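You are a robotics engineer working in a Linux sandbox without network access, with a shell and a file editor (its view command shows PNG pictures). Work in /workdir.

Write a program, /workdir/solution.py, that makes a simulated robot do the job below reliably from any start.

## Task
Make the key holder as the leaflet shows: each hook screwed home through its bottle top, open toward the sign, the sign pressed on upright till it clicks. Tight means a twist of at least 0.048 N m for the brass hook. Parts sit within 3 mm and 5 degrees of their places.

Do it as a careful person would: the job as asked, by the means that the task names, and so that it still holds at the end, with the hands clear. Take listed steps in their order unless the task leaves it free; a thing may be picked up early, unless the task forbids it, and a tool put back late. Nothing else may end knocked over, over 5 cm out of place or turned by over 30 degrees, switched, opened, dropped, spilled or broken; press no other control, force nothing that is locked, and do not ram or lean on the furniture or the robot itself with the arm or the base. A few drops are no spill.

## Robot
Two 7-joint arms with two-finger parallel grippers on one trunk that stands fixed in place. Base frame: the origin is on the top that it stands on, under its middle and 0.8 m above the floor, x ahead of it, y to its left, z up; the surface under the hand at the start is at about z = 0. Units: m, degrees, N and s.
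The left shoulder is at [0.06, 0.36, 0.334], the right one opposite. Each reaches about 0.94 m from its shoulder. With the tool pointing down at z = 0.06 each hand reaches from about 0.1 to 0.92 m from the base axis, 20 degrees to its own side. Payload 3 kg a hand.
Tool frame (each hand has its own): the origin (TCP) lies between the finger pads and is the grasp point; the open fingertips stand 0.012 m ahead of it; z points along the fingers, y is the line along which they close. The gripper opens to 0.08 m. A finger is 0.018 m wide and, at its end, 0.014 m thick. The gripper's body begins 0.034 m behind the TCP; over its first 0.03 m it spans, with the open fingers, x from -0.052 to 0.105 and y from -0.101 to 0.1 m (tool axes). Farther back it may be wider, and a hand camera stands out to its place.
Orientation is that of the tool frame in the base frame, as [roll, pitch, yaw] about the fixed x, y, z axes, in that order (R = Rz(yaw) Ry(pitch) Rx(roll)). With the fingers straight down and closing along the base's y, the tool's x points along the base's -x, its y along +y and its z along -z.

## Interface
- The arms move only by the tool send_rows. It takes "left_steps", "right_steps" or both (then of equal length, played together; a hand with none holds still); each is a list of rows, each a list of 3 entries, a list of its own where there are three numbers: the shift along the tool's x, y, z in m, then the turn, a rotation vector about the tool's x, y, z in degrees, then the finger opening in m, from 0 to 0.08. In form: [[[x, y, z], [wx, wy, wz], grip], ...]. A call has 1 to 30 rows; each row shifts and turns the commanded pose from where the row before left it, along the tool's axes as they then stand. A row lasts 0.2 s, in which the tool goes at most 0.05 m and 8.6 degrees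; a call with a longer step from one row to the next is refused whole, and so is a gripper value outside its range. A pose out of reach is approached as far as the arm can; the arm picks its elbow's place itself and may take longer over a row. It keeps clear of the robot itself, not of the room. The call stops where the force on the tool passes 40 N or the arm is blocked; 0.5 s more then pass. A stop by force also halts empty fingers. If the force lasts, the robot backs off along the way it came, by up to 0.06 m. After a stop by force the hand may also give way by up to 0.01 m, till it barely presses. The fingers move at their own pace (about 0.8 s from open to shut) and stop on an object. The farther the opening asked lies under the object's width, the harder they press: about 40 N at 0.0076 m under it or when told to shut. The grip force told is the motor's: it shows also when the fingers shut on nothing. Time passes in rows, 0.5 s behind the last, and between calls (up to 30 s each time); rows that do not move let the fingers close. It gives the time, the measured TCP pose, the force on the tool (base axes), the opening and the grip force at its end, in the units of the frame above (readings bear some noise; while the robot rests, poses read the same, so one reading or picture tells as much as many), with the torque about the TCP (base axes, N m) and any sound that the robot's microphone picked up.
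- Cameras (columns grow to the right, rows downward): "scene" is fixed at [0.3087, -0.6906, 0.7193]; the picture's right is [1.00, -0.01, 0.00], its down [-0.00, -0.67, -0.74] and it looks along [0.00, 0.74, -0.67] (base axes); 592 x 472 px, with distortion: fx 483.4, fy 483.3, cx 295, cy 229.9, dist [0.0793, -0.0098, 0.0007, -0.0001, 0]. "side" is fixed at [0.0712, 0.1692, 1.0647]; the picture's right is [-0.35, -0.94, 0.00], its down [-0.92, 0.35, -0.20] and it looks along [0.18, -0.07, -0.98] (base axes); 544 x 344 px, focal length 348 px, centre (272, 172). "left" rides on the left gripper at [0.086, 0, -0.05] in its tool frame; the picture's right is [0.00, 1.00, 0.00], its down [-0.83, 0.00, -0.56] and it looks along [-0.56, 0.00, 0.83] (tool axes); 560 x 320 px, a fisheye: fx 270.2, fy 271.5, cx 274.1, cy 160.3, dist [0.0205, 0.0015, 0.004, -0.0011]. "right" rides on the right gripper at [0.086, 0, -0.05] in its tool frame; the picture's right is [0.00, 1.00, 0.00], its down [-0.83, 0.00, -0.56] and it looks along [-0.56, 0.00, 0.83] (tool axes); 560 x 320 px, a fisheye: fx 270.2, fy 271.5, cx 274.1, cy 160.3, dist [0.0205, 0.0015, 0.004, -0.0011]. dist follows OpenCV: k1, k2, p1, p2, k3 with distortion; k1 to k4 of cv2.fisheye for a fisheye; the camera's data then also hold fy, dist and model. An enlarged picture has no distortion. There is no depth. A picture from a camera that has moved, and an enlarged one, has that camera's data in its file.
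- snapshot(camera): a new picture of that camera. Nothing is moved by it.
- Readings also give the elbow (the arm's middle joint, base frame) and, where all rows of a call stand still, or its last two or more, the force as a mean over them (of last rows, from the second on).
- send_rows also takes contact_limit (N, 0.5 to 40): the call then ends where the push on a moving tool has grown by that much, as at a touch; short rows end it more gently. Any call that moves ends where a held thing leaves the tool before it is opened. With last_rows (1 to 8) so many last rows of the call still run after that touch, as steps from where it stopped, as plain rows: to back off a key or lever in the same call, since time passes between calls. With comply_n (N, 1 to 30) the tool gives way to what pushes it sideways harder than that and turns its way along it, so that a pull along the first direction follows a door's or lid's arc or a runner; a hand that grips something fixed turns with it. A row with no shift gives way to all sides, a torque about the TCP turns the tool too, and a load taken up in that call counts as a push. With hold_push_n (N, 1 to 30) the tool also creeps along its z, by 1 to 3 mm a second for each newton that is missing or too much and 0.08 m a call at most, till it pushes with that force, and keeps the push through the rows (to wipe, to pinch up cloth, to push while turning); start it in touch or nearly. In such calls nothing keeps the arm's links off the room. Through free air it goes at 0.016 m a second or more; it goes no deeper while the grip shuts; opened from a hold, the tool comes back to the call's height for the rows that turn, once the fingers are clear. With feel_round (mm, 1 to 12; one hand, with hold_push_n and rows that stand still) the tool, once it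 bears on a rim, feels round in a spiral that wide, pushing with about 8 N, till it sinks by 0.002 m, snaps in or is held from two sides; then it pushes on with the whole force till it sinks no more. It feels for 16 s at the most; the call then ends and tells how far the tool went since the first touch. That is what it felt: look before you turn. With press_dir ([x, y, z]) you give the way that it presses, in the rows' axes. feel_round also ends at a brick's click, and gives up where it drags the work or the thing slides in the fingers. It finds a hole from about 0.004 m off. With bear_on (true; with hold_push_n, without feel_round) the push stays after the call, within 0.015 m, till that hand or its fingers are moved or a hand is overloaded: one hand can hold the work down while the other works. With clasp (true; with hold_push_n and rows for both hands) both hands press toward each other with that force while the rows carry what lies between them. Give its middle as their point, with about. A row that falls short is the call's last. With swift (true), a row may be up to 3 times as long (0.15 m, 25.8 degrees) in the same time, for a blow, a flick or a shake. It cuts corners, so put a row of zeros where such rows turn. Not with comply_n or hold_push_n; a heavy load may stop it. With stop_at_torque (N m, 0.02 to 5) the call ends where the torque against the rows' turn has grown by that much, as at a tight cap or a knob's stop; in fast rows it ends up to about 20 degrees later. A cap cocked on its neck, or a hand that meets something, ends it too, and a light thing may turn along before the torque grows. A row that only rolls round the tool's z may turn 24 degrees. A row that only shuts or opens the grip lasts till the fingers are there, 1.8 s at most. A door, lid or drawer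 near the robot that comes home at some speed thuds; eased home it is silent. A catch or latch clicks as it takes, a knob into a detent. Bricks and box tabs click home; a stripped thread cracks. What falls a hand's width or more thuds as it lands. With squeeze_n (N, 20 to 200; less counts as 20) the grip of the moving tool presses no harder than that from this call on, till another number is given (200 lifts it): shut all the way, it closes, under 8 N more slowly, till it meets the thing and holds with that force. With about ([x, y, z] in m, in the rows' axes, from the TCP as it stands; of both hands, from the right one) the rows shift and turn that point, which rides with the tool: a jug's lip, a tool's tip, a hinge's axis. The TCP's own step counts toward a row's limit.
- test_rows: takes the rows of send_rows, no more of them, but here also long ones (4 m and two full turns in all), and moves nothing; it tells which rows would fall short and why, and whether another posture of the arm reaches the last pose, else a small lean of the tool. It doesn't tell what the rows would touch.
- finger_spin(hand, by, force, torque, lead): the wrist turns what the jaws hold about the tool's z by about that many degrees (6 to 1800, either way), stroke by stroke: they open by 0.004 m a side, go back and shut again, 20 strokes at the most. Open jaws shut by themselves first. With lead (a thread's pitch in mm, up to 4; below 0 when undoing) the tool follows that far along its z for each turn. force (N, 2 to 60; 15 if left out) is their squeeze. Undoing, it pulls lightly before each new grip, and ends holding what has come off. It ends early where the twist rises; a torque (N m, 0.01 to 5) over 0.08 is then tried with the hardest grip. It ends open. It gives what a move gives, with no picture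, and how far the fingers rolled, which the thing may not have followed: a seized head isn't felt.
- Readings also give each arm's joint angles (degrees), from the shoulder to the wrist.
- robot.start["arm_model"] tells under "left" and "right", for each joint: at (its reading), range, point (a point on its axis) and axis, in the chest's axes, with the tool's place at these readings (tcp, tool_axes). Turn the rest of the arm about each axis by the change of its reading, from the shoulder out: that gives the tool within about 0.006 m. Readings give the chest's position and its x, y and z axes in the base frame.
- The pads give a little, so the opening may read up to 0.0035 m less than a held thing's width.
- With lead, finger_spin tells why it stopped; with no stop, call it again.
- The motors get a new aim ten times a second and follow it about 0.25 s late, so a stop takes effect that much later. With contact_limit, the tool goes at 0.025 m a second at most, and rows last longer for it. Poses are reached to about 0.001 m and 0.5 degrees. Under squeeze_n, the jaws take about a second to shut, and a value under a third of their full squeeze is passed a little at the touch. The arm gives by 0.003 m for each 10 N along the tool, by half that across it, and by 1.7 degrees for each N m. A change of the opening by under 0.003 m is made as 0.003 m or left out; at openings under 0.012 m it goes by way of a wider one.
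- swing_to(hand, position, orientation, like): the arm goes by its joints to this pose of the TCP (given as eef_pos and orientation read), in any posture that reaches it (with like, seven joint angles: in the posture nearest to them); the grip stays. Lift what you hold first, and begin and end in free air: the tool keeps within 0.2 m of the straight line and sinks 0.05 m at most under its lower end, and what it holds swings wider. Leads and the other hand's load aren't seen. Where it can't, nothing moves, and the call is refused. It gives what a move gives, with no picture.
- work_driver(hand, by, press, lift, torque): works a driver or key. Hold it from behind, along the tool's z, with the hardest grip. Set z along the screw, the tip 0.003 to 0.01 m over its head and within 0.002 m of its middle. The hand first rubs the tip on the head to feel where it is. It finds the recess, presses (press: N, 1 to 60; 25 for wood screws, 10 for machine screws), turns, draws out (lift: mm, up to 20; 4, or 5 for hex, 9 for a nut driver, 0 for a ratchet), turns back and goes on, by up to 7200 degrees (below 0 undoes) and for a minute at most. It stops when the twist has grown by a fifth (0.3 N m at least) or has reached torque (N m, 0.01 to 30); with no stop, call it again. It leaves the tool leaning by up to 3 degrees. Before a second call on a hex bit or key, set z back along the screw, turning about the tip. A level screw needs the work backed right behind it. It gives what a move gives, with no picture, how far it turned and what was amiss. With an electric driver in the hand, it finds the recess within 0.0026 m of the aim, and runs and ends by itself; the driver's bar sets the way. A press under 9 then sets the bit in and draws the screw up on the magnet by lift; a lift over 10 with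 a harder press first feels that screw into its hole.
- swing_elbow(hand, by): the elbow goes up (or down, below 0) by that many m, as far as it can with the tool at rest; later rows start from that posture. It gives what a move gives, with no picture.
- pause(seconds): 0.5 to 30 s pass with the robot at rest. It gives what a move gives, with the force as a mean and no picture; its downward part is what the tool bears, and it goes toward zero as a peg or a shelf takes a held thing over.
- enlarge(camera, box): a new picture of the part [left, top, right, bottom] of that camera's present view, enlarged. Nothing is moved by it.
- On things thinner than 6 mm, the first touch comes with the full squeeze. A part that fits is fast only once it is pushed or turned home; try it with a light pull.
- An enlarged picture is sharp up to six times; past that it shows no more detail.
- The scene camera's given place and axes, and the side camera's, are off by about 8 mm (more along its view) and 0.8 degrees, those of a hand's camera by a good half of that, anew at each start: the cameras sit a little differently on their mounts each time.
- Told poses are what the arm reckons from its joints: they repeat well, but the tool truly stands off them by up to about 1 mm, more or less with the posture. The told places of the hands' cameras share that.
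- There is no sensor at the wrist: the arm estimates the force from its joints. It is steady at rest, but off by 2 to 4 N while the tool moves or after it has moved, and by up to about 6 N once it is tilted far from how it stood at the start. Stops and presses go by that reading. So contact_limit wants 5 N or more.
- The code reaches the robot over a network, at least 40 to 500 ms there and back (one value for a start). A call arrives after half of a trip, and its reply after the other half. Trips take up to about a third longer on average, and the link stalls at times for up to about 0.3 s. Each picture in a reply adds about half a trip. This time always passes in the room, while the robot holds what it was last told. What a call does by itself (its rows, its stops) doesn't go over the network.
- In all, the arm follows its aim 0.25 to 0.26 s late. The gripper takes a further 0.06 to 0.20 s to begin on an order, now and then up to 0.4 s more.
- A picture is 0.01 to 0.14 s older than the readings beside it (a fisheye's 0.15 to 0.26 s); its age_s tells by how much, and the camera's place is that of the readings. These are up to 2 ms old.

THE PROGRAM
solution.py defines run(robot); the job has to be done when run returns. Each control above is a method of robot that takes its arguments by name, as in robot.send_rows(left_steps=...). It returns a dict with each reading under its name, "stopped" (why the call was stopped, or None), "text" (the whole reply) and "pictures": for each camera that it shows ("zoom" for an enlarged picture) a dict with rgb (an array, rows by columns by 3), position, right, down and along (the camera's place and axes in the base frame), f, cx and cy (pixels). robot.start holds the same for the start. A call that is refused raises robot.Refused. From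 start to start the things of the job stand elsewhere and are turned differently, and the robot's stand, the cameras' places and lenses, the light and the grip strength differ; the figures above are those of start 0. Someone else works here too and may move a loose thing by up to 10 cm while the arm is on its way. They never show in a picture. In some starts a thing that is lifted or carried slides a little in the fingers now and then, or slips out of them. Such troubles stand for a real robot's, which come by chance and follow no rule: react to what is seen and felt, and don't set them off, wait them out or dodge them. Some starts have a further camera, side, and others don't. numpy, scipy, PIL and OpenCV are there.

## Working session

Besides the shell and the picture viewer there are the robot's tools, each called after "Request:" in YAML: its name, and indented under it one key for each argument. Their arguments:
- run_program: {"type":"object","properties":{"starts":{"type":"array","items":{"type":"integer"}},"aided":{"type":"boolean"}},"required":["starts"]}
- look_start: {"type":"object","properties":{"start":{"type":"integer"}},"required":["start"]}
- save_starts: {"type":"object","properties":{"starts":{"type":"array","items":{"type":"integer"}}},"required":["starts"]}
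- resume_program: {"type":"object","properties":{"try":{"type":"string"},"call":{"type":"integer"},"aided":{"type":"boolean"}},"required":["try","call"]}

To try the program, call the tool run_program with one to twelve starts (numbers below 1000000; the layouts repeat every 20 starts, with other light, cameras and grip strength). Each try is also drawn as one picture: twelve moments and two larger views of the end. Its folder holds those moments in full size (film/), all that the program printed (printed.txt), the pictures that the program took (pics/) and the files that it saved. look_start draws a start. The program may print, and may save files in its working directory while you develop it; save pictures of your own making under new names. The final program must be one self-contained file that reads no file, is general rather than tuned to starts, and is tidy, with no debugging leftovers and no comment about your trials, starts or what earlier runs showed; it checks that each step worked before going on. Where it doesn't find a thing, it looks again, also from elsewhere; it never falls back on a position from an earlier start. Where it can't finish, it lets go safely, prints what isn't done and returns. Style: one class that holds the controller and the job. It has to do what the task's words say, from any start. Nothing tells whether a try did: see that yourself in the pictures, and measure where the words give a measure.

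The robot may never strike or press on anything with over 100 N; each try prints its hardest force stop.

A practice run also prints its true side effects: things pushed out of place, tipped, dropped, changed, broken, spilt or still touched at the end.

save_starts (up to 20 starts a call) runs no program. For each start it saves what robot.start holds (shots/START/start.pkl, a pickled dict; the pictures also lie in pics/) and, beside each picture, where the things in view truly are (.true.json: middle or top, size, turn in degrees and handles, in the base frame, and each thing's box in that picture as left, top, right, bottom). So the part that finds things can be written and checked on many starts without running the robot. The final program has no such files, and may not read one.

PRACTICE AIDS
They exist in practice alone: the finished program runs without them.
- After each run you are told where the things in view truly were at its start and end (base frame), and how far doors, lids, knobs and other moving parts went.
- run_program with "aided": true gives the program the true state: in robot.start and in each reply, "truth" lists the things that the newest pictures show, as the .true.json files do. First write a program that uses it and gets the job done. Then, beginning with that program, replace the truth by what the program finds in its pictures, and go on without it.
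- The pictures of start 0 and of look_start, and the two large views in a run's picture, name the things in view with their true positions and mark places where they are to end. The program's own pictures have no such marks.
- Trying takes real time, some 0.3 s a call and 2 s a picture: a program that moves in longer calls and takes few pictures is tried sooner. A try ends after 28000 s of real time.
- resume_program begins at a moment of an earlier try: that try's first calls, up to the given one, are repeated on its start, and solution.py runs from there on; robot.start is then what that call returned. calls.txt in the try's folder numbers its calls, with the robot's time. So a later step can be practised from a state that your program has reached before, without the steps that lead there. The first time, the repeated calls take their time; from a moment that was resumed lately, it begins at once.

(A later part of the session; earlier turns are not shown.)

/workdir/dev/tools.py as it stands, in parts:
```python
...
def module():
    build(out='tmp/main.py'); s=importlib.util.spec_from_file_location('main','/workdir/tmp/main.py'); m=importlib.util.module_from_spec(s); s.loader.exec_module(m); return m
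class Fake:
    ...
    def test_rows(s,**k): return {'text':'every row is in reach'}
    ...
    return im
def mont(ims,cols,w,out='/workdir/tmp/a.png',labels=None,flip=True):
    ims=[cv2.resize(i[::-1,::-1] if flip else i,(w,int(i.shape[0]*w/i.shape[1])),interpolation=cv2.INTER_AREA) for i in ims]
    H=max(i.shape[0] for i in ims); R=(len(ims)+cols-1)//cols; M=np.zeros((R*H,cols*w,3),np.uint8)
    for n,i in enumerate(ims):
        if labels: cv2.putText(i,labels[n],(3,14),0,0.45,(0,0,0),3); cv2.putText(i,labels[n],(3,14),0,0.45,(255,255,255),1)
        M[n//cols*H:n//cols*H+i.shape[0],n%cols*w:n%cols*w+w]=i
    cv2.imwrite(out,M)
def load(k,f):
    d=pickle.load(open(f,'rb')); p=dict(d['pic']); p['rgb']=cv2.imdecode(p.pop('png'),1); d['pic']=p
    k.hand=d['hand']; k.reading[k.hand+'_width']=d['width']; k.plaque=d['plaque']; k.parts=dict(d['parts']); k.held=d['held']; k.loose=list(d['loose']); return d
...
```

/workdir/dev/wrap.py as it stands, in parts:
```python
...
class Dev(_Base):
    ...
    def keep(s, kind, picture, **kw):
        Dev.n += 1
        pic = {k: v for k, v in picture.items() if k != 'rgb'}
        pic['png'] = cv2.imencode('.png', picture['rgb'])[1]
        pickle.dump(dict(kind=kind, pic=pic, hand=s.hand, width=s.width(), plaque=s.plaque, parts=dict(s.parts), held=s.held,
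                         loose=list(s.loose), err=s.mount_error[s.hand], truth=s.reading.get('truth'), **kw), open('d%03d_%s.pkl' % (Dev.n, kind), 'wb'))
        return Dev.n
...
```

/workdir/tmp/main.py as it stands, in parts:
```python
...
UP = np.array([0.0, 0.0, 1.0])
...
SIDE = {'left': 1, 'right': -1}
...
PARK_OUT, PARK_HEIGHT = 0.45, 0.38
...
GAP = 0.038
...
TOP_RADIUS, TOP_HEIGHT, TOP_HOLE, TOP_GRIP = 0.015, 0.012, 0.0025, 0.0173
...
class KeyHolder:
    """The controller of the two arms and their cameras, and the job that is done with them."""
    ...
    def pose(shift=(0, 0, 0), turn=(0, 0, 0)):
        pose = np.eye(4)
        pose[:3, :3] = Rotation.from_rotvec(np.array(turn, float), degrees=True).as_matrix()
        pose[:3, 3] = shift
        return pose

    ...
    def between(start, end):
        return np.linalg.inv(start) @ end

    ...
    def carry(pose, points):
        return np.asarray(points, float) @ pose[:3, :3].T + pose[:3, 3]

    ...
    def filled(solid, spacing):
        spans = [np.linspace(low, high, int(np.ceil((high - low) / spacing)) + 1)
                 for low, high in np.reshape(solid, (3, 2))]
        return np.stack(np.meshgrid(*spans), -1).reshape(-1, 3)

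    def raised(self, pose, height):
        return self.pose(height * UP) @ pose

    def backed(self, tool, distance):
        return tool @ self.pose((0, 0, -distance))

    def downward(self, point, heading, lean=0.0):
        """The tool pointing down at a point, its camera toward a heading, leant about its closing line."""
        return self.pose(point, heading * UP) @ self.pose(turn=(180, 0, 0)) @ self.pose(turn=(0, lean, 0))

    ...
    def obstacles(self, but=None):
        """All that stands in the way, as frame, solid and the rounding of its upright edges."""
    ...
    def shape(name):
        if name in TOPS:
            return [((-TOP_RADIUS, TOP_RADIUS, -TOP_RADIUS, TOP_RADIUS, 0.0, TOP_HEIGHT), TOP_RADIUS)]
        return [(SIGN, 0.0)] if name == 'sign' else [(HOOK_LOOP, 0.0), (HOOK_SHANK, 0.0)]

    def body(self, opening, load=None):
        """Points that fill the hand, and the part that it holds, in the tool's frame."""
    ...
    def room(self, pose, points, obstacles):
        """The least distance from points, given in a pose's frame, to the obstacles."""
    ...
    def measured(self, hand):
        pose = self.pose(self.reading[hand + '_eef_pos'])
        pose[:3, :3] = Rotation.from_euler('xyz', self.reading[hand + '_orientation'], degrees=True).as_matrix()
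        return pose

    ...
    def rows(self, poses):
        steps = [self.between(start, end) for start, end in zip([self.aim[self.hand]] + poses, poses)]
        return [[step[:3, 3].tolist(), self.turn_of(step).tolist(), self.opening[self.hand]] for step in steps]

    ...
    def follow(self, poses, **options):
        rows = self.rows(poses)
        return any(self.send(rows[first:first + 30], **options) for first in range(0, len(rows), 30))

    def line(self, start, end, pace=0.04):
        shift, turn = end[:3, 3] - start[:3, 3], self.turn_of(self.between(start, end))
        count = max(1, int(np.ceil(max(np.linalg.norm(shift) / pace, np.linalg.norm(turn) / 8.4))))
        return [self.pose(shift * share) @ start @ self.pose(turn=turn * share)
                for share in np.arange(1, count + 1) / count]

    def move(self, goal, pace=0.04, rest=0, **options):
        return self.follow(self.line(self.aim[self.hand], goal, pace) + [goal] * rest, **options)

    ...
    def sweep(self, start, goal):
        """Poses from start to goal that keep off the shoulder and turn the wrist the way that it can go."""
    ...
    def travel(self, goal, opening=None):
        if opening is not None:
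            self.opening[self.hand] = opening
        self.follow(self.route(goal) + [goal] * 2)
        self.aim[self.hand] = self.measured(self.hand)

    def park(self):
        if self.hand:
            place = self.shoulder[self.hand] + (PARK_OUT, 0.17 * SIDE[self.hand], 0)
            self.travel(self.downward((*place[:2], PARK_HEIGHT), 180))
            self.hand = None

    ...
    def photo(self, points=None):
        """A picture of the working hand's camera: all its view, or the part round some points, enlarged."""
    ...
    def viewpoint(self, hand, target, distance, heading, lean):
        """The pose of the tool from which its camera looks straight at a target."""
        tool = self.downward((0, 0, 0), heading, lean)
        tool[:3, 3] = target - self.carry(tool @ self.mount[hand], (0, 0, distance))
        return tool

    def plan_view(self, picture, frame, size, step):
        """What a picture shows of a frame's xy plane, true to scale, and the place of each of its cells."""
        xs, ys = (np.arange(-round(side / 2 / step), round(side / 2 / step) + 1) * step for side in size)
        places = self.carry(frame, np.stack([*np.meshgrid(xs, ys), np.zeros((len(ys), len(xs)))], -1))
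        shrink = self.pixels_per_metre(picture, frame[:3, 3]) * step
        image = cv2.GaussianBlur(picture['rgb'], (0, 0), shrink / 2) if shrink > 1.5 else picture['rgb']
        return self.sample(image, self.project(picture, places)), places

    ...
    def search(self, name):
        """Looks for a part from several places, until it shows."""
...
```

```bash
cd /workdir && python3 - <<'P'
import pickle,numpy as np
s=pickle.load(open('shots/0/start.pkl','rb'))
for k,v in s['arm_model']['left'].items(): print(k,v)
print(s['text'][:1500])
P
ls -la --time-style=full-iso runs/003_start*/printed.txt | awk '{print $7,$9}'; ls -la --time-style=full-iso runs/003_start*/solution.py | awk '{print $7,$9}'
```

```text
at [-9.89, -7.85, 1.3, 138.82, 0.19, 48.93, -8.77]
range [[-164.0, 164.0], [-99.0, 99.0], [-164.0, 164.0], [6.0, 174.0], [-164.0, 164.0], [-33.0, 179.0], [-209.0, 119.0]]
point [[0.06, 0.36, 0.0], [0.06, 0.36, 0.0], [0.0175, 0.3526, 0.3131], [0.0983, 0.3648, 0.3243], [0.4384, 0.4168, 0.1349], [0.4384, 0.4168, 0.1349], [0.5255, 0.4303, 0.028]]
axis [[0.0, 0.0, -1.0], [-0.1718, 0.9851, 0.0], [0.1346, 0.0235, -0.9906], [-0.1496, 0.9887, 0.0031], [-0.7463, -0.115, 0.6556], [-0.1518, 0.9884, 0.0005], [-0.0017, -0.0008, 1.0]]
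slides [False, False, False, False, False, False, False]
tcp [0.5257, 0.4304, -0.072]
tool_axes [[-1.0, 0.0007, -0.0017], [0.0007, 1.0, 0.0008], [0.0017, 0.0008, -1.0]]
clock: 0.0
left_eef_pos: [0.5259, 0.4304, 0.2621]
left_orientation: [-180.0, 0.1, 179.9]
left_wrist_force: [0.0, 0.0, 0.0]
left_torque: [0.0, 0.0, 0.0]
left_width: 0.08
left_grip_force: 0.0
left_joint angles: [-9.9, -7.9, 1.3, 138.8, 0.2, 48.9, -8.8]
left_elbow: [0.098, 0.365, 0.6582]
right_eef_pos: [0.5812, -0.0442, 0.283]
right_orientation: [180.0, 0.0, -180.0]
right_wrist_force: [0.0, 0.0, 0.0]
right_torque: [0.0, 0.0, 0.0]
right_width: 0.08
right_grip_force: 0.1
right_joint angles: [33.2, 13.1, -2.2, 108.8, 0.6, 58.1, 30.8]
right_elbow: [0.1889, -0.279, 0.6232]
chest position: [-0.0001, -0.0, 0.334]
chest axes: [[1.0, -0.0002, 0.0], [0.0002, 1.0, 0.0], [0.0, 0.0, 1.0]]
03:24:31.032983490 runs/003_start1/printed.txt
03:24:48.643779432 runs/003_start12/printed.txt
03:24:58.231779002 runs/003_start13/printed.txt
03:24:44.063779638 runs/003_start16/printed.txt
03:24:59.887778927 runs/003_start18/printed.txt
03:24:36.728069627 runs/003_start2/printed.txt
03:24:35.342566163 runs/003_start3/printed.txt
03:24:59.024638381 runs/003_start39/printed.txt
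03:24:46.287779538 runs/003_start4/printed.txt
03:24:36.339779985 runs/003_start5/printed.txt
03:24:58.992389277 runs/003_start7/printed.txt
03:24:45.655779566 runs/003_start9/printed.txt
03:24:29.962818250 runs/003_start1/solution.py
03:24:43.524953579 runs/003_start12/solution.py
03:24:53.356634977 runs/003_start13/solution.py
03:24:43.151958458 runs/003_start16/solution.py
03:24:54.064592339 runs/003_start18/solution.py
03:24:31.961813947 runs/003_start2/solution.py
03:24:31.200780947 runs/003_start3/solution.py
03:24:54.360120846 runs/003_start39/solution.py
03:24:41.923777397 runs/003_start4/solution.py
03:24:31.943596270 runs/003_start5/solution.py
03:24:54.423272478 runs/003_start7/solution.py
03:24:41.575972191 runs/003_start9/solution.py
```

```bash
cd /workdir && cat > tmp/s1.py <<'P'
VERBOSE=0; HOOKS=[]
def SCRIPT(k):
    import re
    for hand in SIDE:
        k.hand=hand; k.move(k.raised(k.aim[hand], max(0.0, PARK_HEIGHT - k.aim[hand][2, 3]))); k.park()
    def test(hand,poses):
        k.hand=hand
        t=k.robot.test_rows(**{hand+'_steps':k.rows(poses)})['text']
        m=re.search(r'fall short: row ([\d, ]+)',t); bad=[int(x) for x in m.group(1).split(',')] if m else []
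        why='A' if 'other arm' in t else 'B' if "robot's body" in t else '?' if bad else ' '
        return bad,why
    def scan(hand,P,tilts,H):
        for x,y in P:
            out=''
            for tilt,d in tilts:
                lean=k.pose((x,y,0.026),np.cross(UP,[np.cos(np.radians(d)),np.sin(np.radians(d)),0])*tilt)
                for back in (0,0.055):
                    T=[k.backed(lean@k.downward((0,0,0),h),back) for h in H]
                    bad,why=test(hand,[k.downward((0.36,0.0 if hand=='right' else 0.1,0.12),H[0])]+T)
                    out+=''.join(why if i+2 in bad else '.' for i in range(len(H)))+' '
                out+='| '
            print(hand[0],x,y,out,flush=True)
    P=[(0.18,0.08),(0.18,0.2),(0.18,0.3),(0.19,0.385),(0.26,0.415),(0.29,0.37)]
    for az,r,z in ((21,0.48,0.38),(50,0.42,0.33)):
        k.hand='left'; k.travel(k.downward((0.06+r*np.cos(np.radians(az)),0.36+r*np.sin(np.radians(az)),z),180)); print('park',az,k.reading['left_joint angles'],k.reading['left_elbow'])
        scan('right',P,[(0,0),(15,0),(30,0),(15,-90),(15,-45)],list(range(160,460,30)))
    k.hand='right'; k.travel(k.downward((0.33,-0.68,0.36),180))
    k.hand='left'; k.travel(k.downward((0.5,0.3,0.3),180))
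    for x,y in P:
        az=np.degrees(np.arctan2(y-0.36,x-0.06))
        scan('left',[(x,y)],[(0,az),(15,az),(30,az),(45,az)],[az+h for h in range(0,300,30)])
P
python3 dev/tools.py "$(cat tmp/s1.py)"
```

```text
(no output)
```

Request:
run_program:
  starts: [0]
  aided: true

```text
start 0: the program ran to its end; ended at 41 s after 176 calls; force stops 0; side effects: none; picture: runs/017_start0/film.png
truly, at the start (base frame, m): drilled red top middle [0.417, 0.331, 0.015], turned 70.0 degrees; drilled orange top middle [0.335, 0.367, 0.012], turned -54.0 degrees; drilled yellow top middle [0.199, 0.3, 0.015], turned -75.0 degrees; drilled green top middle [0.202, 0.217, 0.015], turned 52.0 degrees; drilled blue top middle [0.329, 0.286, 0.015], turned 120.0 degrees; brass hook middle [0.425, 0.16, 0.061], turned -90.0 degrees; brass hook middle [0.425, 0.085, 0.061], turned -90.0 degrees; brass hook middle [0.425, 0.01, 0.061], turned -90.0 degrees; brass hook middle [0.425, -0.065, 0.061], turned -90.0 degrees; brass hook middle [0.425, -0.14, 0.061], turned -90.0 degrees; white sign middle [0.27, -0.3, 0.016], turned -152.0 degrees; key holder leaflet middle [0.661, 0.158, 0.133], turned -78.0 degrees; wooden hanger middle [0.668, 0.649, 0.006], turned -88.0 degrees; silver top board middle [0.36, 0.645, 0.024], turned -89.0 degrees; key holder board middle [0.33, 0.01, 0.017], turned -90.0 degrees; teal plaque middle [0.295, 0.01, 0.022], turned -90.0 degrees
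truly, at the end (base frame, m): drilled red top middle [0.417, 0.331, 0.015], turned 70.0 degrees; drilled orange top middle [0.335, 0.367, 0.012], turned -54.0 degrees; drilled yellow top middle [0.199, 0.3, 0.015], turned -75.0 degrees; drilled green top middle [0.202, 0.217, 0.015], turned 52.0 degrees; drilled blue top middle [0.329, 0.286, 0.015], turned 120.0 degrees; brass hook middle [0.425, 0.16, 0.061], turned -90.0 degrees; brass hook middle [0.425, 0.085, 0.061], turned -90.0 degrees; brass hook middle [0.425, 0.01, 0.061], turned -90.0 degrees; brass hook middle [0.425, -0.065, 0.061], turned -90.0 degrees; brass hook middle [0.425, -0.14, 0.061], turned -90.0 degrees; white sign middle [0.27, -0.3, 0.016], turned -152.0 degrees; key holder leaflet middle [0.661, 0.158, 0.133], turned -78.0 degrees; direction switch middle [0.483, -0.509, 0.16], slid to 0.0 (shut 0.0, open 0.008); cordless screwdriver middle [0.488, -0.507, 0.13], turned -28.0 degrees; bit holder middle [0.57, -0.551, 0.189], turned to 0.0 degrees (shut 0.0, open 360.0); screwdriver trigger middle [0.498, -0.512, 0.14], slid to -0.0 (shut 0.0, open 0.008)
truly, parts that move: orange spray button slides from 0 (shut) to 3 (open) mm: -0 at the start, -0 to -0 on the way, -0 at the end; silver spray button slides from 0 (shut) to 3 (open) mm: -0 at the start, -0 to -0 on the way, -0 at the end; direction switch slides from 0 (shut) to 8 (open) mm: 0 at the start, 0 to 0 on the way, 0 at the end; bit holder turns from 0 (shut) to 360 (open) degrees: 0 at the start, 0 to 0 on the way, 0 at the end; screwdriver trigger slides from 0 (shut) to 8 (open) mm: -0 at the start, -0 to -0 on the way, -0 at the end
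park 21 [-14.2, -13.7, -6.3, 126.5, -1.6, 67.0, -19.7] [0.0629, 0.37, 0.6599]
r 0.18 0.08 .......... .......... | .......... .......... | .......... .......... | .......... .......... | .......... .......... | 
r 0.18 0.2 ..BBBBBBBB ..BBBBBBBB | .......... .......... | .......... .......... | .......... .......... | .......... .......... | 
r 0.18 0.3 BBBBBBBBBB BBBBBBBBBB | BBBBBBBBBB AAAAAAAAAA | BBBBBBBBBB ...BBBBBBB | BBBBBBBBBB BBBBBBBBBB | BBBBBBBBBB BBBBBBBBBB | 
r 0.19 0.385 BBBBBBBBBB BBBBBBBBBB | BBBBBBBBBB BBBBBBBBBB | BBBBBBBBBB ....BBBBBB | BBBBBBBBBB BBBBBBBBBB | BBBBBBBBBB AAAAAAAAAA | 
r 0.26 0.415 .AAAAAAAAA AAAAAAAAAA | ?????????? ?????????? | ?????????? ?????????? | .BBBBBBBBB .BBBBBBBBB | .......... .......... | 
r 0.29 0.37 .......... .......... | .......... .......... | ?????????? ?????????? | .......... .......... | .......... .......... | 
park 50 [-25.8, -24.1, -22.7, 142.1, -10.4, 60.7, -41.6] [-0.0081, 0.3629, 0.6538]
r 0.18 0.08 .......... .......... | .......... .......... | .......... .......... | .......... .......... | .......... .......... | 
r 0.18 0.2 ..BBBBBBBB ..BBBBBBBB | .......... .......... | .......... .......... | .......... .......... | .......... .......... | 
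r 0.18 0.3 BBBBBBBBBB BBBBBBBBBB | BBBBBBBBBB AAAAAAAAAA | BBBBBBBBBB ...BBBBBBB | BBBBBBBBBB BBBBBBBBBB | BBBBBBBBBB BBBBBBBBBB | 
r 0.19 0.385 BBBBBBBBBB AAAAAAAAAA | BBBBBBBBBB BBBBBBBBBB | BBBBBBBBBB ....BBBBBB | BBBBBBBBBB BBBBBBBBBB | BBBBBBBBBB AAAAAAAAAA | 
r 0.26 0.415 .BBBBBBBBB AAAAAAAAAA | ?????????? ?????????? | ?????????? ?????????? | .BBBBBBBBB .BBBBBBBBB | .......... .......... | 
r 0.29 0.37 .......... .......... | .......... .......... | ?????????? ?????????? | .......... .......... | .......... .......... | 
l 0.18 0.08 .????????? ???????... | BBBBBBB... BBBBBBB... | BBBBBBB... BBBBBBB... | BBBBBBB... BBBBBBB... | 
l 0.18 0.2 ..???????? ?????????? | BBBBBBB... BBBBBBB... | BBBBBBB... BBBBBBB... | BBBBBBB... BBBBBBB... | 
l 0.18 0.3 BBBBBBBBBB BBBBBBBBBB | BBBBBBBBBB BBBBBBBBBB | BBBBBBBBBB BBBBBBB..B | BBBBBBBBBB BBBBBBB... | 
l 0.19 0.385 ?????????? ?????????? | ?????????? ?????????? | ?????????? ?..??????? | ..BBBBBBBB .......... | 
l 0.26 0.415 ???...???? ?????????? | ?......... ?......... | .......... .......... | .......... .......... | 
l 0.29 0.37 ???....... ?????????? | .......... .......... | .......... .......... | .......... .......... |
```

```bash
cd /workdir && cat > tmp/s1.py <<'P'
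VERBOSE=0; HOOKS=[]
def SCRIPT(k):
    import re
    which=int(np.argmin([abs(k.reading['left_eef_pos'][0]-x) for x in (0.5259,0.47,0.5929,0.6188)]))
    CASES=[[(0.193,0.386,0.06,0,0),(0.18,0.317,0.01,33,180)],[(0.178,0.269,0.01,29,180),(0.196,0.365,0.01,34,90)],[(0.196,0.304,0.01,0,0),(0.26,0.415,0.06,36,90)],[(0.179,0.213,-0.09,31,180),(0.203,0.266,-0.09,31,90),(0.189,0.252,-0.09,0,0)]][which]
    for hand in SIDE:
        k.hand=hand; k.move(k.raised(k.aim[hand], max(0.0, PARK_HEIGHT - k.aim[hand][2, 3]))); k.park()
    k.leaflet=k.pose((0.9,0,0)); seen=set(); res=[]
    for hand in SIDE:
        other='left' if hand=='right' else 'right'
        k.plaque=None
        k.hand=other; k.travel(k.downward((0.36,0.67*SIDE[other],0.36),180))
        k.hand=hand; k.travel(k.downward((0.42,0.2,0.30),180))
        for x,y,y0,tilt,d in CASES:
            k.plaque=k.pose((0.295,y0,0)); obs=k.obstacles(); pts=k.body(GAP)
            P=k.pose((x,y,0.012 if tilt else 0.015),np.cross(UP,[np.cos(np.radians(d)),np.sin(np.radians(d)),0])*tilt)@k.pose((0,0,-0.006))
            print(hand,x,y,tilt,d)
            for lean in (-75,-60,-45,-30,-15,0,15,30,45,60,75):
                out=''
                for h in range(0,360,15):
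                    T=P@k.downward(TOP_GRIP*UP,h,lean)
                    if k.room(T,pts,obs)<0.001: out+=' '; continue
                    B=k.backed(T,0.055)
                    via=B.copy(); via[:3,3]=(0.40,0.2,0.2)
                    poses=k.sweep(k.aim[hand],via); poses=poses[::-1][::3][::-1]+k.line(via,B,0.06)+[T]
                    t=k.robot.test_rows(**{hand+'_steps':k.rows(poses)})['text']
                    m=re.search(r'fall short: row ([\d, ]+)',t); bad=[int(x) for x in m.group(1).split(',')] if m else []
                    last=len(poses) in bad; pre=len(poses)-1 in bad
                    c='#' if not bad else '+' if not last and not pre else 'g' if not last else 'p' if 'no clear posture' not in t and 'no posture' not in t else '.'
                    out+=c; res.append((hand,(x,y,tilt,d),lean,h,c,t,T))
                    if c=='p' and len(seen)<2: seen.add(t); print(t)
                if out.strip(): print('%4d'%lean,'|'+out+'|',flush=True)
    pickle.dump(res,open('res.pkl','wb'))
P
python3 dev/tools.py "$(cat tmp/s1.py)"
```

```text
(no output)
```

Request:
run_program:
  starts: [0,1,2,3]
  aided: true

```text
start 0: the program ran to its end; ended at 68 s after 328 calls; force stops 0; side effects: none; picture: runs/018_start0/film.png
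truly, at the start (base frame, m): drilled red top middle [0.417, 0.331, 0.015], turned 70.0 degrees; drilled orange top middle [0.335, 0.367, 0.012], turned -54.0 degrees; drilled yellow top middle [0.199, 0.3, 0.015], turned -75.0 degrees; drilled green top middle [0.202, 0.217, 0.015], turned 52.0 degrees; drilled blue top middle [0.329, 0.286, 0.015], turned 120.0 degrees; brass hook middle [0.425, 0.16, 0.061], turned -90.0 degrees; brass hook middle [0.425, 0.085, 0.061], turned -90.0 degrees; brass hook middle [0.425, 0.01, 0.061], turned -90.0 degrees; brass hook middle [0.425, -0.065, 0.061], turned -90.0 degrees; brass hook middle [0.425, -0.14, 0.061], turned -90.0 degrees; white sign middle [0.27, -0.3, 0.016], turned -152.0 degrees; key holder leaflet middle [0.661, 0.158, 0.133], turned -78.0 degrees; wooden hanger middle [0.668, 0.649, 0.006], turned -88.0 degrees; silver top board middle [0.36, 0.645, 0.024], turned -89.0 degrees; key holder board middle [0.33, 0.01, 0.017], turned -90.0 degrees; teal plaque middle [0.295, 0.01, 0.022], turned -90.0 degrees
truly, at the end (base frame, m): drilled red top middle [0.417, 0.331, 0.015], turned 70.0 degrees; drilled orange top middle [0.335, 0.367, 0.012], turned -54.0 degrees; drilled yellow top middle [0.199, 0.3, 0.015], turned -75.0 degrees; drilled green top middle [0.202, 0.217, 0.015], turned 52.0 degrees; drilled blue top middle [0.329, 0.286, 0.015], turned 120.0 degrees; brass hook middle [0.425, 0.16, 0.061], turned -90.0 degrees; brass hook middle [0.425, 0.085, 0.061], turned -90.0 degrees; brass hook middle [0.425, 0.01, 0.061], turned -90.0 degrees; brass hook middle [0.425, -0.065, 0.061], turned -90.0 degrees; brass hook middle [0.425, -0.14, 0.061], turned -90.0 degrees; white sign middle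 [0.27, -0.3, 0.016], turned -152.0 degrees; key holder leaflet middle [0.661, 0.158, 0.133], turned -78.0 degrees; silver top board middle [0.36, 0.645, 0.024], turned -89.0 degrees; key holder board middle [0.33, 0.01, 0.017], turned -90.0 degrees; teal plaque middle [0.295, 0.01, 0.022], turned -90.0 degrees
truly, parts that move: orange spray button slides from 0 (shut) to 3 (open) mm: -0 at the start, -0 to -0 on the way, -0 at the end; silver spray button slides from 0 (shut) to 3 (open) mm: -0 at the start, -0 to -0 on the way, -0 at the end
left 0.193 0.386 0 0
left hand would fall short: row 13 (row 13: joint 4, 7 at its end (1 is at the shoulder); short by 0.037 m and 0.0 degrees; another posture of the arm reaches the last pose)
left hand would fall short: row 14 (row 14: joint 4, 7 at its end (1 is at the shoulder); short by 0.019 m and 0.0 degrees; another posture of the arm reaches the last pose)
 -30 |  pp.   .........       |
 -15 |........................|
   0 |........................|
  15 |........................|
  30 |........................|
  45 |...........#####........|
left 0.18 0.317 33 180
 -45 |..                     .|
 -30 |..                     .|
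 -15 |..                     .|
   0 |..                     .|
  15 |..         ...         .|
  30 |           ...          |
  45 |           ...          |
  60 |           ...          |
  75 |            .           |
right 0.193 0.386 0 0
 -30 |  ...   .........       |
 -15 |........................|
   0 |........................|
  15 |........................|
  30 |........................|
  45 |..........##............|
right 0.18 0.317 33 180
 -45 |..                     .|
 -30 |..                     .|
 -15 |..                     .|
   0 |..                     .|
  15 |..         ...         .|
  30 |           ...          |
  45 |           ...          |
  60 |           ...          |
  75 |            .           |

start 1: the program ran to its end; ended at 81 s after 122 calls; force stops 0; side effects: none; picture: runs/018_start1/film.png
truly, at the start (base frame, m): drilled red top middle [0.279, 0.387, 0.015], turned 156.0 degrees; drilled orange top middle [0.384, 0.416, 0.012], turned -129.0 degrees; drilled yellow top middle [0.469, 0.394, 0.015], turned -92.0 degrees; drilled green top middle [0.422, 0.319, 0.015], turned 160.0 degrees; drilled blue top middle [0.189, 0.126, 0.015], turned -178.0 degrees; brass hook middle [0.425, 0.21, 0.061], turned -90.0 degrees; brass hook middle [0.425, 0.135, 0.061], turned -90.0 degrees; brass hook middle [0.425, 0.06, 0.061], turned -90.0 degrees; brass hook middle [0.425, -0.015, 0.061], turned -90.0 degrees; brass hook middle [0.425, -0.09, 0.061], turned -90.0 degrees; white sign middle [0.372, -0.236, 0.016], turned -81.0 degrees; key holder leaflet middle [0.655, 0.186, 0.133], turned -82.0 degrees; key holder board middle [0.33, 0.06, 0.017], turned -90.0 degrees; silver top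 board middle [0.36, 0.695, 0.024], turned -89.0 degrees; teal plaque middle [0.295, 0.06, 0.022], turned -90.0 degrees; wooden hanger middle [0.668, 0.699, 0.006], turned -88.0 degrees
truly, at the end (base frame, m): drilled red top middle [0.279, 0.387, 0.015], turned 156.0 degrees; drilled orange top middle [0.384, 0.416, 0.012], turned -129.0 degrees; drilled yellow top middle [0.469, 0.394, 0.015], turned -92.0 degrees; drilled green top middle [0.422, 0.319, 0.015], turned 160.0 degrees; drilled blue top middle [0.189, 0.126, 0.015], turned -178.0 degrees; brass hook middle [0.425, 0.21, 0.061], turned -90.0 degrees; brass hook middle [0.425, 0.135, 0.061], turned -90.0 degrees; brass hook middle [0.425, 0.06, 0.061], turned -90.0 degrees; brass hook middle [0.425, -0.015, 0.061], turned -90.0 degrees; brass hook middle [0.425, -0.09, 0.061], turned -90.0 degrees; white sign middle [0.372, -0.236, 0.016], turned -81.0 degrees; key holder leaflet middle [0.655, 0.186, 0.133], turned -82.0 degrees; key holder board middle [0.33, 0.06, 0.017], turned -90.0 degrees; teal plaque middle [0.295, 0.06, 0.022], turned -90.0 degrees; silver top board middle [0.36, 0.695, 0.024], turned -89.0 degrees
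truly, parts that move: bit holder turns from 0 (shut) to 360 (open) degrees: 0 at the start, 0 to 0 on the way, 0 at the end; screwdriver trigger slides from 0 (shut) to 8 (open) mm: -0 at the start, -0 to -0 on the way, -0 at the end; orange spray button slides from 0 (shut) to 3 (open) mm: -0 at the start, -0 to -0 on the way, -0 at the end; silver spray button slides from 0 (shut) to 3 (open) mm: -0 at the start, -0 to -0 on the way, -0 at the end
left 0.178 0.269 29 180
left hand would fall short: row 12, 13, 14 (row 12: joint 4 at its end (1 is at the shoulder); short by 0.007 m and 0.0 degrees; another posture of the arm reaches the last pose)
left hand would fall short: row 14, 15 (row 14: joint 4, 7 at its end (1 is at the shoulder); short by 0.032 m and 0.0 degrees; another posture of the arm reaches the last pose)
 -45 |p.                     p|
 -30 |...                   ..|
 -15 |..                     .|
   0 |..                     .|
  15 |..         ...         .|
  30 |          .....         |
  45 |           ...          |
  60 |           ...          |
left 0.196 0.365 34 90
 -45 |                 ...    |
 -30 |                 ...    |
 -15 |                 ...    |
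   0 |                 ...    |
  15 |                 ...    |
  30 |     ...                |
  45 |     ...                |
  60 |     ...                |
  75 |     ..                 |
right 0.178 0.269 29 180
 -45 |#.                     #|
 -30 |...                   ..|
 -15 |..                     .|
   0 |..                     .|
  15 |..         ...         .|
  30 |          .....         |
  45 |           ...          |
  60 |           ...          |
right 0.196 0.365 34 90
 -45 |                 ...    |
 -30 |                 ...    |
 -15 |                 ...    |
   0 |                 ...    |
  15 |                 ...    |
  30 |     ...                |
  45 |     ...                |
  60 |     ...                |
  75 |     ..                 |

start 2: the program ran to its end; ended at 138 s after 320 calls; force stops 0; side effects: none; picture: runs/018_start2/film.png
truly, at the start (base frame, m): drilled red top middle [0.402, 0.191, 0.015], turned 16.0 degrees; drilled orange top middle [0.394, 0.267, 0.012], turned -159.0 degrees; drilled yellow top middle [0.423, 0.137, 0.015], turned -144.0 degrees; drilled green top middle [0.218, 0.183, 0.015], turned -128.0 degrees; drilled blue top middle [0.203, 0.266, 0.012], turned 41.0 degrees; brass hook middle [0.425, 0.06, 0.061], turned -90.0 degrees; brass hook middle [0.425, -0.015, 0.061], turned -90.0 degrees; brass hook middle [0.425, -0.09, 0.061], turned -90.0 degrees; brass hook middle [0.425, -0.165, 0.061], turned -90.0 degrees; brass hook middle [0.425, -0.24, 0.061], turned -90.0 degrees; white sign middle [0.366, -0.368, 0.016], turned -56.0 degrees; key holder leaflet middle [0.705, -0.025, 0.133], turned -96.0 degrees; key holder board middle [0.33, -0.09,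 0.017], turned -90.0 degrees; cordless screwdriver middle [0.488, -0.607, 0.13], turned -28.0 degrees; direction switch middle [0.483, -0.609, 0.16], slid to 0.0 (shut 0.0, open 0.008); screwdriver trigger middle [0.498, -0.612, 0.14], slid to -0.0 (shut 0.0, open 0.008)
truly, at the end (base frame, m): drilled red top middle [0.402, 0.191, 0.015], turned 16.0 degrees; drilled orange top middle [0.394, 0.267, 0.012], turned -159.0 degrees; drilled yellow top middle [0.423, 0.137, 0.015], turned -144.0 degrees; drilled green top middle [0.218, 0.183, 0.015], turned -128.0 degrees; drilled blue top middle [0.203, 0.266, 0.012], turned 41.0 degrees; brass hook middle [0.425, 0.06, 0.061], turned -90.0 degrees; brass hook middle [0.425, -0.015, 0.061], turned -90.0 degrees; brass hook middle [0.425, -0.09, 0.061], turned -90.0 degrees; brass hook middle [0.425, -0.165, 0.061], turned -90.0 degrees; brass hook middle [0.425, -0.24, 0.061], turned -90.0 degrees; white sign middle [0.366, -0.368, 0.016], turned -56.0 degrees; silver top board middle [0.36, 0.545, 0.024], turned -89.0 degrees; key holder board middle [0.33, -0.09, 0.017], turned -90.0 degrees; key holder leaflet middle [0.705, -0.025, 0.133], turned -96.0 degrees; teal plaque middle [0.295, -0.09, 0.022], turned -90.0 degrees
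truly, parts that move: direction switch slides from 0 (shut) to 8 (open) mm: 0 at the start, 0 to 0 on the way, 0 at the end; screwdriver trigger slides from 0 (shut) to 8 (open) mm: -0 at the start, -0 to -0 on the way, -0 at the end; bit holder turns from 0 (shut) to 360 (open) degrees: 0 at the start, 0 to 0 on the way, 0 at the end; orange spray button slides from 0 (shut) to 3 (open) mm: -0 at the start, -0 to -0 on the way, -0 at the end
left 0.196 0.304 0 0
 -30 |    .............       |
left hand would fall short: row 12, 13, 14 (row 12: joint 4, 7 at its end (1 is at the shoulder); short by 0.009 m and 0.0 degrees; another posture of the arm reaches the last pose)
left hand would fall short: row 12, 13, 14 (row 12: joint 4 at its end (1 is at the shoulder); short by 0.013 m and 0.0 degrees; another posture of the arm reaches the last pose)
 -15 |pp..................pppp|
   0 |........................|
  15 |........................|
  30 |........................|
  45 |...  ..########.........|
left 0.26 0.415 36 90
 -45 |                 .pg    |
 -30 |                 pp#    |
 -15 |                 p+#    |
   0 |                 ###    |
  15 |                  #     |
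  30 |     pp#                |
  45 |     ppg                |
  60 |     ..#                |
  75 |     ..#                |
right 0.196 0.304 0 0
 -30 |    .............       |
 -15 |##..................####|
   0 |........................|
  15 |........................|
  30 |........................|
  45 |...  ..#######p.........|
right 0.26 0.415 36 90
 -45 |                 .##    |
 -30 |                 ...    |
 -15 |                 ...    |
   0 |                 ...    |
  15 |                  .     |
  30 |     ...                |
  45 |     .#p                |
  60 |     .gp                |
  75 |     ..#                |

start 3: the program ran to its end; ended at 87 s after 350 calls; force stops 0; side effects: none; picture: runs/018_start3/film.png
truly, at the start (base frame, m): drilled red top middle [0.302, 0.266, 0.012], turned -35.0 degrees; drilled orange top middle [0.187, -0.034, 0.015], turned -23.0 degrees; drilled yellow top middle [0.201, 0.029, 0.015], turned 44.0 degrees; drilled green top middle [0.37, 0.142, 0.015], turned 95.0 degrees; drilled blue top middle [0.179, 0.213, 0.012], turned 37.0 degrees; brass hook middle [0.425, 0.06, 0.061], turned -90.0 degrees; brass hook middle [0.425, -0.015, 0.061], turned -90.0 degrees; brass hook middle [0.425, -0.09, 0.061], turned -90.0 degrees; brass hook middle [0.425, -0.165, 0.061], turned -90.0 degrees; brass hook middle [0.425, -0.24, 0.061], turned -90.0 degrees; white sign middle [0.398, -0.364, 0.016], turned -125.0 degrees; key holder leaflet middle [0.648, 0.057, 0.133], turned -94.0 degrees; cordless screwdriver middle [0.488, -0.607, 0.13], turned -28.0 degrees; direction switch middle [0.483, -0.609, 0.16], slid to 0.0 (shut 0.0, open 0.008); screwdriver trigger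 middle [0.498, -0.612, 0.14], slid to -0.0 (shut 0.0, open 0.008); orange spray button middle [0.77, -0.57, 0.19], slid to -0.0 (shut 0.0, open 0.003)
truly, at the end (base frame, m): drilled red top middle [0.302, 0.266, 0.012], turned -35.0 degrees; drilled orange top middle [0.187, -0.034, 0.015], turned -23.0 degrees; drilled yellow top middle [0.201, 0.029, 0.015], turned 44.0 degrees; drilled green top middle [0.37, 0.142, 0.015], turned 95.0 degrees; drilled blue top middle [0.179, 0.213, 0.012], turned 37.0 degrees; brass hook middle [0.425, 0.06, 0.061], turned -90.0 degrees; brass hook middle [0.425, -0.015, 0.061], turned -90.0 degrees; brass hook middle [0.425, -0.09, 0.061], turned -90.0 degrees; brass hook middle [0.425, -0.165, 0.061], turned -90.0 degrees; brass hook middle [0.425, -0.24, 0.061], turned -90.0 degrees; white sign middle [0.398, -0.364, 0.016], turned -125.0 degrees; key holder leaflet middle [0.648, 0.057, 0.133], turned -94.0 degrees; silver top board middle [0.36, 0.545, 0.024], turned -88.0 degrees; key holder board middle [0.33, -0.09, 0.017], turned -90.0 degrees; teal plaque middle [0.295, -0.09, 0.022], turned -90.0 degrees
truly, parts that move: direction switch slides from 0 (shut) to 8 (open) mm: 0 at the start, 0 to 0 on the way, 0 at the end; screwdriver trigger slides from 0 (shut) to 8 (open) mm: -0 at the start, -0 to -0 on the way, -0 at the end; orange spray button slides from 0 (shut) to 3 (open) mm: -0 at the start, -0 to -0 on the way, -0 at the end; bit holder turns from 0 (shut) to 360 (open) degrees: 0 at the start, 0 to 0 on the way, 0 at the end
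left 0.179 0.213 31 180
left hand would fall short: row 13, 14 (row 13: joint 4 at its end (1 is at the shoulder); short by 0.035 m and 0.0 degrees; another posture of the arm reaches the last pose)
 -45 |p.                     #|
left hand would fall short: row 11, 12, 13, 14 (row 11: joint 4 at its end (1 is at the shoulder); short by 0.01 m and 0.0 degrees; another posture of the arm reaches the last pose)
 -30 |p..                   pp|
 -15 |..                     p|
   0 |..                     .|
  15 |..         ...         .|
  30 |          pp...         |
  45 |           #p.          |
  60 |           ###          |
  75 |            #           |
left 0.203 0.266 31 90
 -45 |                 ..p    |
 -30 |                ....p   |
 -15 |                 ...    |
   0 |                 ...    |
  15 |                 ...    |
  30 |    ...pp               |
  45 |     ..p                |
  60 |      ##                |
  75 |      #                 |
left 0.189 0.252 0 0
 -30 |  ..     .....          |
 -15 |p...     .........pppppp|
   0 |p..................ppppp|
  15 |......p.....p...........|
  30 |..   .########..........|
  45 |..    #######  .......  |
right 0.179 0.213 31 180
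 -45 |#.                     #|
 -30 |...                   ##|
 -15 |..                     .|
   0 |..                     .|
  15 |..         p..         .|
  30 |          ###..         |
  45 |           ##.          |
  60 |           ###          |
  75 |            #           |
right 0.203 0.266 31 90
 -45 |                 ..#    |
 -30 |                ....#   |
 -15 |                 ...    |
   0 |                 ...    |
  15 |                 ...    |
  30 |    ....p               |
  45 |     ..p                |
  60 |      ##                |
  75 |      #                 |
right 0.189 0.252 0 0
 -30 |  ..     .....          |
 -15 |#...     .........######|
   0 |...................#####|
  15 |......#.....#...........|
  30 |..   .########..........|
  45 |..    #######  .......  |
```

```bash
cd /workdir && cat > tmp/s1.py <<'P'
VERBOSE=0; HOOKS=[]
def SCRIPT(k):
    import re
    for hand in SIDE:
        k.hand=hand; k.move(k.raised(k.aim[hand], max(0.0, PARK_HEIGHT - k.aim[hand][2, 3]))); k.park()
    k.leaflet=k.pose((0.9,0,0))
    k.hand='left'; k.travel(k.downward((0.40,0.2,0.33),180),0.038)
    k.hand='right'
    T=k.aim['left']; target=k.carry(T,(0,0,-0.05))
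    k.travel(k.viewpoint('right',target,0.33,90,-56))if 0 else k.travel(k.viewpoint('right',target,0.36,270,124-0)) if 0 else None
    v=k.viewpoint('right',target,0.36,90,-56)
    print(np.round(v,2))
    v=k.viewpoint('right',target,0.36,270,-56) if v[1,3]>0.2 else v
    print(np.round(v,2))
    k.follow(k.sweep(k.aim['right'],v)+[v]*3)
    for n,h in enumerate((180,90)):
        k.hand='left'; k.travel(k.downward((0.40,0.2,0.33),h),0.038)
        k.hand='right'; p=k.photo(k.carry(T,k.filled((-0.11,0.11,0,0,-0.16,0.03),1))); k.keep('hand',p,left=k.measured('left'))
    for hand in SIDE:
        other='left' if hand=='right' else 'right'
        k.hand=other; k.travel(k.downward((0.36,0.67*SIDE[other],0.36),180))
        k.hand=hand; k.travel(k.downward((0.42,0.2,0.30),180))
        for x,y in ((0.18,0.317),(0.196,0.365),(0.17,0.30)):
            print(hand,x,y)
            for lean in (35,40,45,50,55,60):
                out=''
                for h in range(110,251,10):
                    T=k.downward((x,y,0.023),h,lean)
                    B=k.backed(T,0.055)
                    via=B.copy(); via[:3,3]=(0.40,0.2,0.2)
                    poses=k.sweep(k.aim[hand],via); poses=poses[::-1][::3][::-1]+k.line(via,B,0.06)+[T]
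                    t=k.robot.test_rows(**{hand+'_steps':k.rows(poses)})['text']
                    m=re.search(r'fall short: row ([\d, ]+)',t); bad=[int(x) for x in m.group(1).split(',')] if m else []
                    last=len(poses) in bad; pre=len(poses)-1 in bad
                    c='#' if not bad else '+' if not last and not pre else 'g' if not last else 'p' if 'another posture' in t else 'A' if 'other arm' in t else 'B' if 'body' in t else '.'
                    out+=c
                print('%4d'%lean,'|'+out+'|',flush=True)
P
python3 dev/tools.py "$(cat tmp/s1.py)"
```

```text
(no output)
```

Request:
run_program:
  starts: [0]
  aided: true

```text
start 0: the program ran to its end; ended at 112 s after 554 calls; force stops 0; side effects: none; picture: runs/019_start0/film.png
truly, at the start (base frame, m): drilled red top middle [0.417, 0.331, 0.015], turned 70.0 degrees; drilled orange top middle [0.335, 0.367, 0.012], turned -54.0 degrees; drilled yellow top middle [0.199, 0.3, 0.015], turned -75.0 degrees; drilled green top middle [0.202, 0.217, 0.015], turned 52.0 degrees; drilled blue top middle [0.329, 0.286, 0.015], turned 120.0 degrees; brass hook middle [0.425, 0.16, 0.061], turned -90.0 degrees; brass hook middle [0.425, 0.085, 0.061], turned -90.0 degrees; brass hook middle [0.425, 0.01, 0.061], turned -90.0 degrees; brass hook middle [0.425, -0.065, 0.061], turned -90.0 degrees; brass hook middle [0.425, -0.14, 0.061], turned -90.0 degrees; white sign middle [0.27, -0.3, 0.016], turned -152.0 degrees; key holder leaflet middle [0.661, 0.158, 0.133], turned -78.0 degrees; wooden hanger middle [0.668, 0.649, 0.006], turned -88.0 degrees; silver top board middle [0.36, 0.645, 0.024], turned -89.0 degrees; key holder board middle [0.33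, 0.01, 0.017], turned -90.0 degrees; teal plaque middle [0.295, 0.01, 0.022], turned -90.0 degrees
truly, at the end (base frame, m): drilled red top middle [0.417, 0.331, 0.015], turned 70.0 degrees; drilled orange top middle [0.335, 0.367, 0.012], turned -54.0 degrees; drilled yellow top middle [0.199, 0.3, 0.015], turned -75.0 degrees; drilled green top middle [0.202, 0.217, 0.015], turned 52.0 degrees; drilled blue top middle [0.329, 0.286, 0.015], turned 120.0 degrees; brass hook middle [0.425, 0.16, 0.061], turned -90.0 degrees; brass hook middle [0.425, 0.085, 0.061], turned -90.0 degrees; brass hook middle [0.425, 0.01, 0.061], turned -90.0 degrees; brass hook middle [0.425, -0.065, 0.061], turned -90.0 degrees; brass hook middle [0.425, -0.14, 0.061], turned -90.0 degrees; white sign middle [0.27, -0.3, 0.016], turned -152.0 degrees; key holder leaflet middle [0.661, 0.158, 0.133], turned -78.0 degrees; silver top board middle [0.36, 0.645, 0.024], turned -89.0 degrees; key holder board middle [0.33, 0.01, 0.017], turned -90.0 degrees; teal plaque middle [0.295, 0.01, 0.022], turned -90.0 degrees
truly, parts that move: orange spray button slides from 0 (shut) to 3 (open) mm: -0 at the start, -0 to -0 on the way, -0 at the end; silver spray button slides from 0 (shut) to 3 (open) mm: -0 at the start, -0 to -0 on the way, -0 at the end
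[[ 0.    1.   -0.    0.4 ]
 [ 0.56 -0.   -0.83  0.47]
 [-0.83  0.   -0.56  0.42]
 [ 0.    0.    0.    1.  ]]
[[-0.   -1.    0.    0.4 ]
 [-0.56  0.    0.83 -0.07]
 [-0.83  0.   -0.56  0.42]
 [ 0.    0.    0.    1.  ]]
left 0.18 0.317
  35 |BBBBB.BBBBBBB.B|
  40 |BBBBBBBBBBBBBBB|
  45 |BBBBBBBBBBBB..B|
  50 |BBBBB##BBBBBBBB|
  55 |B##########BBBB|
  60 |B##########BBBB|
left 0.196 0.365
  35 |BBBBB.....BBBB.|
  40 |BBBBBBBBBBBBBBB|
  45 |BBB##########BB|
  50 |BBB##########BB|
  55 |BB############B|
  60 |BB############B|
left 0.17 0.3
  35 |BBBBBBBBBBBBB..|
  40 |BBBBBBBB.BBBBB.|
  45 |BBBBBBBBBBB...B|
  50 |BBBBBBBBBBBBBB.|
  55 |#########BBBBBB|
  60 |#########BBBBBB|
right 0.18 0.317
  35 |BBBBBBBBBBB....|
  40 |BBBBBBBBBB.....|
  45 |BBBBBBBBB......|
  50 |BBBB###BB......|
  55 |BB#######......|
  60 |BB######p......|
right 0.196 0.365
  35 |BBBBBBBB.......|
  40 |ABB#BBBB.......|
  45 |BBB#####.......|
  50 |BBB####g.......|
  55 |BBB####........|
  60 |BBB####........|
right 0.17 0.3
  35 |BBBBBBBBBBBBB.A|
  40 |BBBBBBBBBBB....|
  45 |BBBBBBBBBB.....|
  50 |BBBBBBBBBB.....|
  55 |B########......|
  60 |B########......|
```

```bash
cd /workdir && cat > tmp/t3.py <<'P'
import sys; sys.path.insert(0,'dev')
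from tools import *
m=module(); k=m.KeyHolder(Fake()); ims=[]
for f in sorted(glob.glob('runs/019_start0/d*hand.pkl')):
    d=load(k,f); p=d['pic']; T=d['left']
    fr=T@k.pose((0,0,-0.06),(90,0,0)) if len(ims)==0 else T@k.pose((0,0,-0.06),(0,0,90))@k.pose(turn=(90,0,0))
    v,c=k.plan_view(p,fr,(0.26,0.2),0.0003); v=v[:,:,::-1].copy()
    for a in np.arange(-0.12,0.121,0.02):
        x=int((a+0.13)/0.0003); cv2.line(v,(x,0),(x,v.shape[0]),(255,0,255),1); cv2.putText(v,'%d'%round(a*1e3),(x+2,12),0,0.45,(0,255,255),1)
    for a in np.arange(-0.08,0.1,0.02):
        y=int((a+0.1)/0.0003); cv2.line(v,(0,y),(v.shape[1],y),(255,0,255),1); cv2.putText(v,'%d'%round((a-0.06)*1e3),(2,y-2),0,0.45,(0,255,255),1)
    ims.append(v); print(np.round(k.between(T,p['eye'])[:3,3],3))
cv2.imwrite('tmp/a.png',np.hstack(ims))
P
python3 tmp/t3.py
```

```text
[-0.    -0.362 -0.049]
[-0.363  0.    -0.05 ]
```

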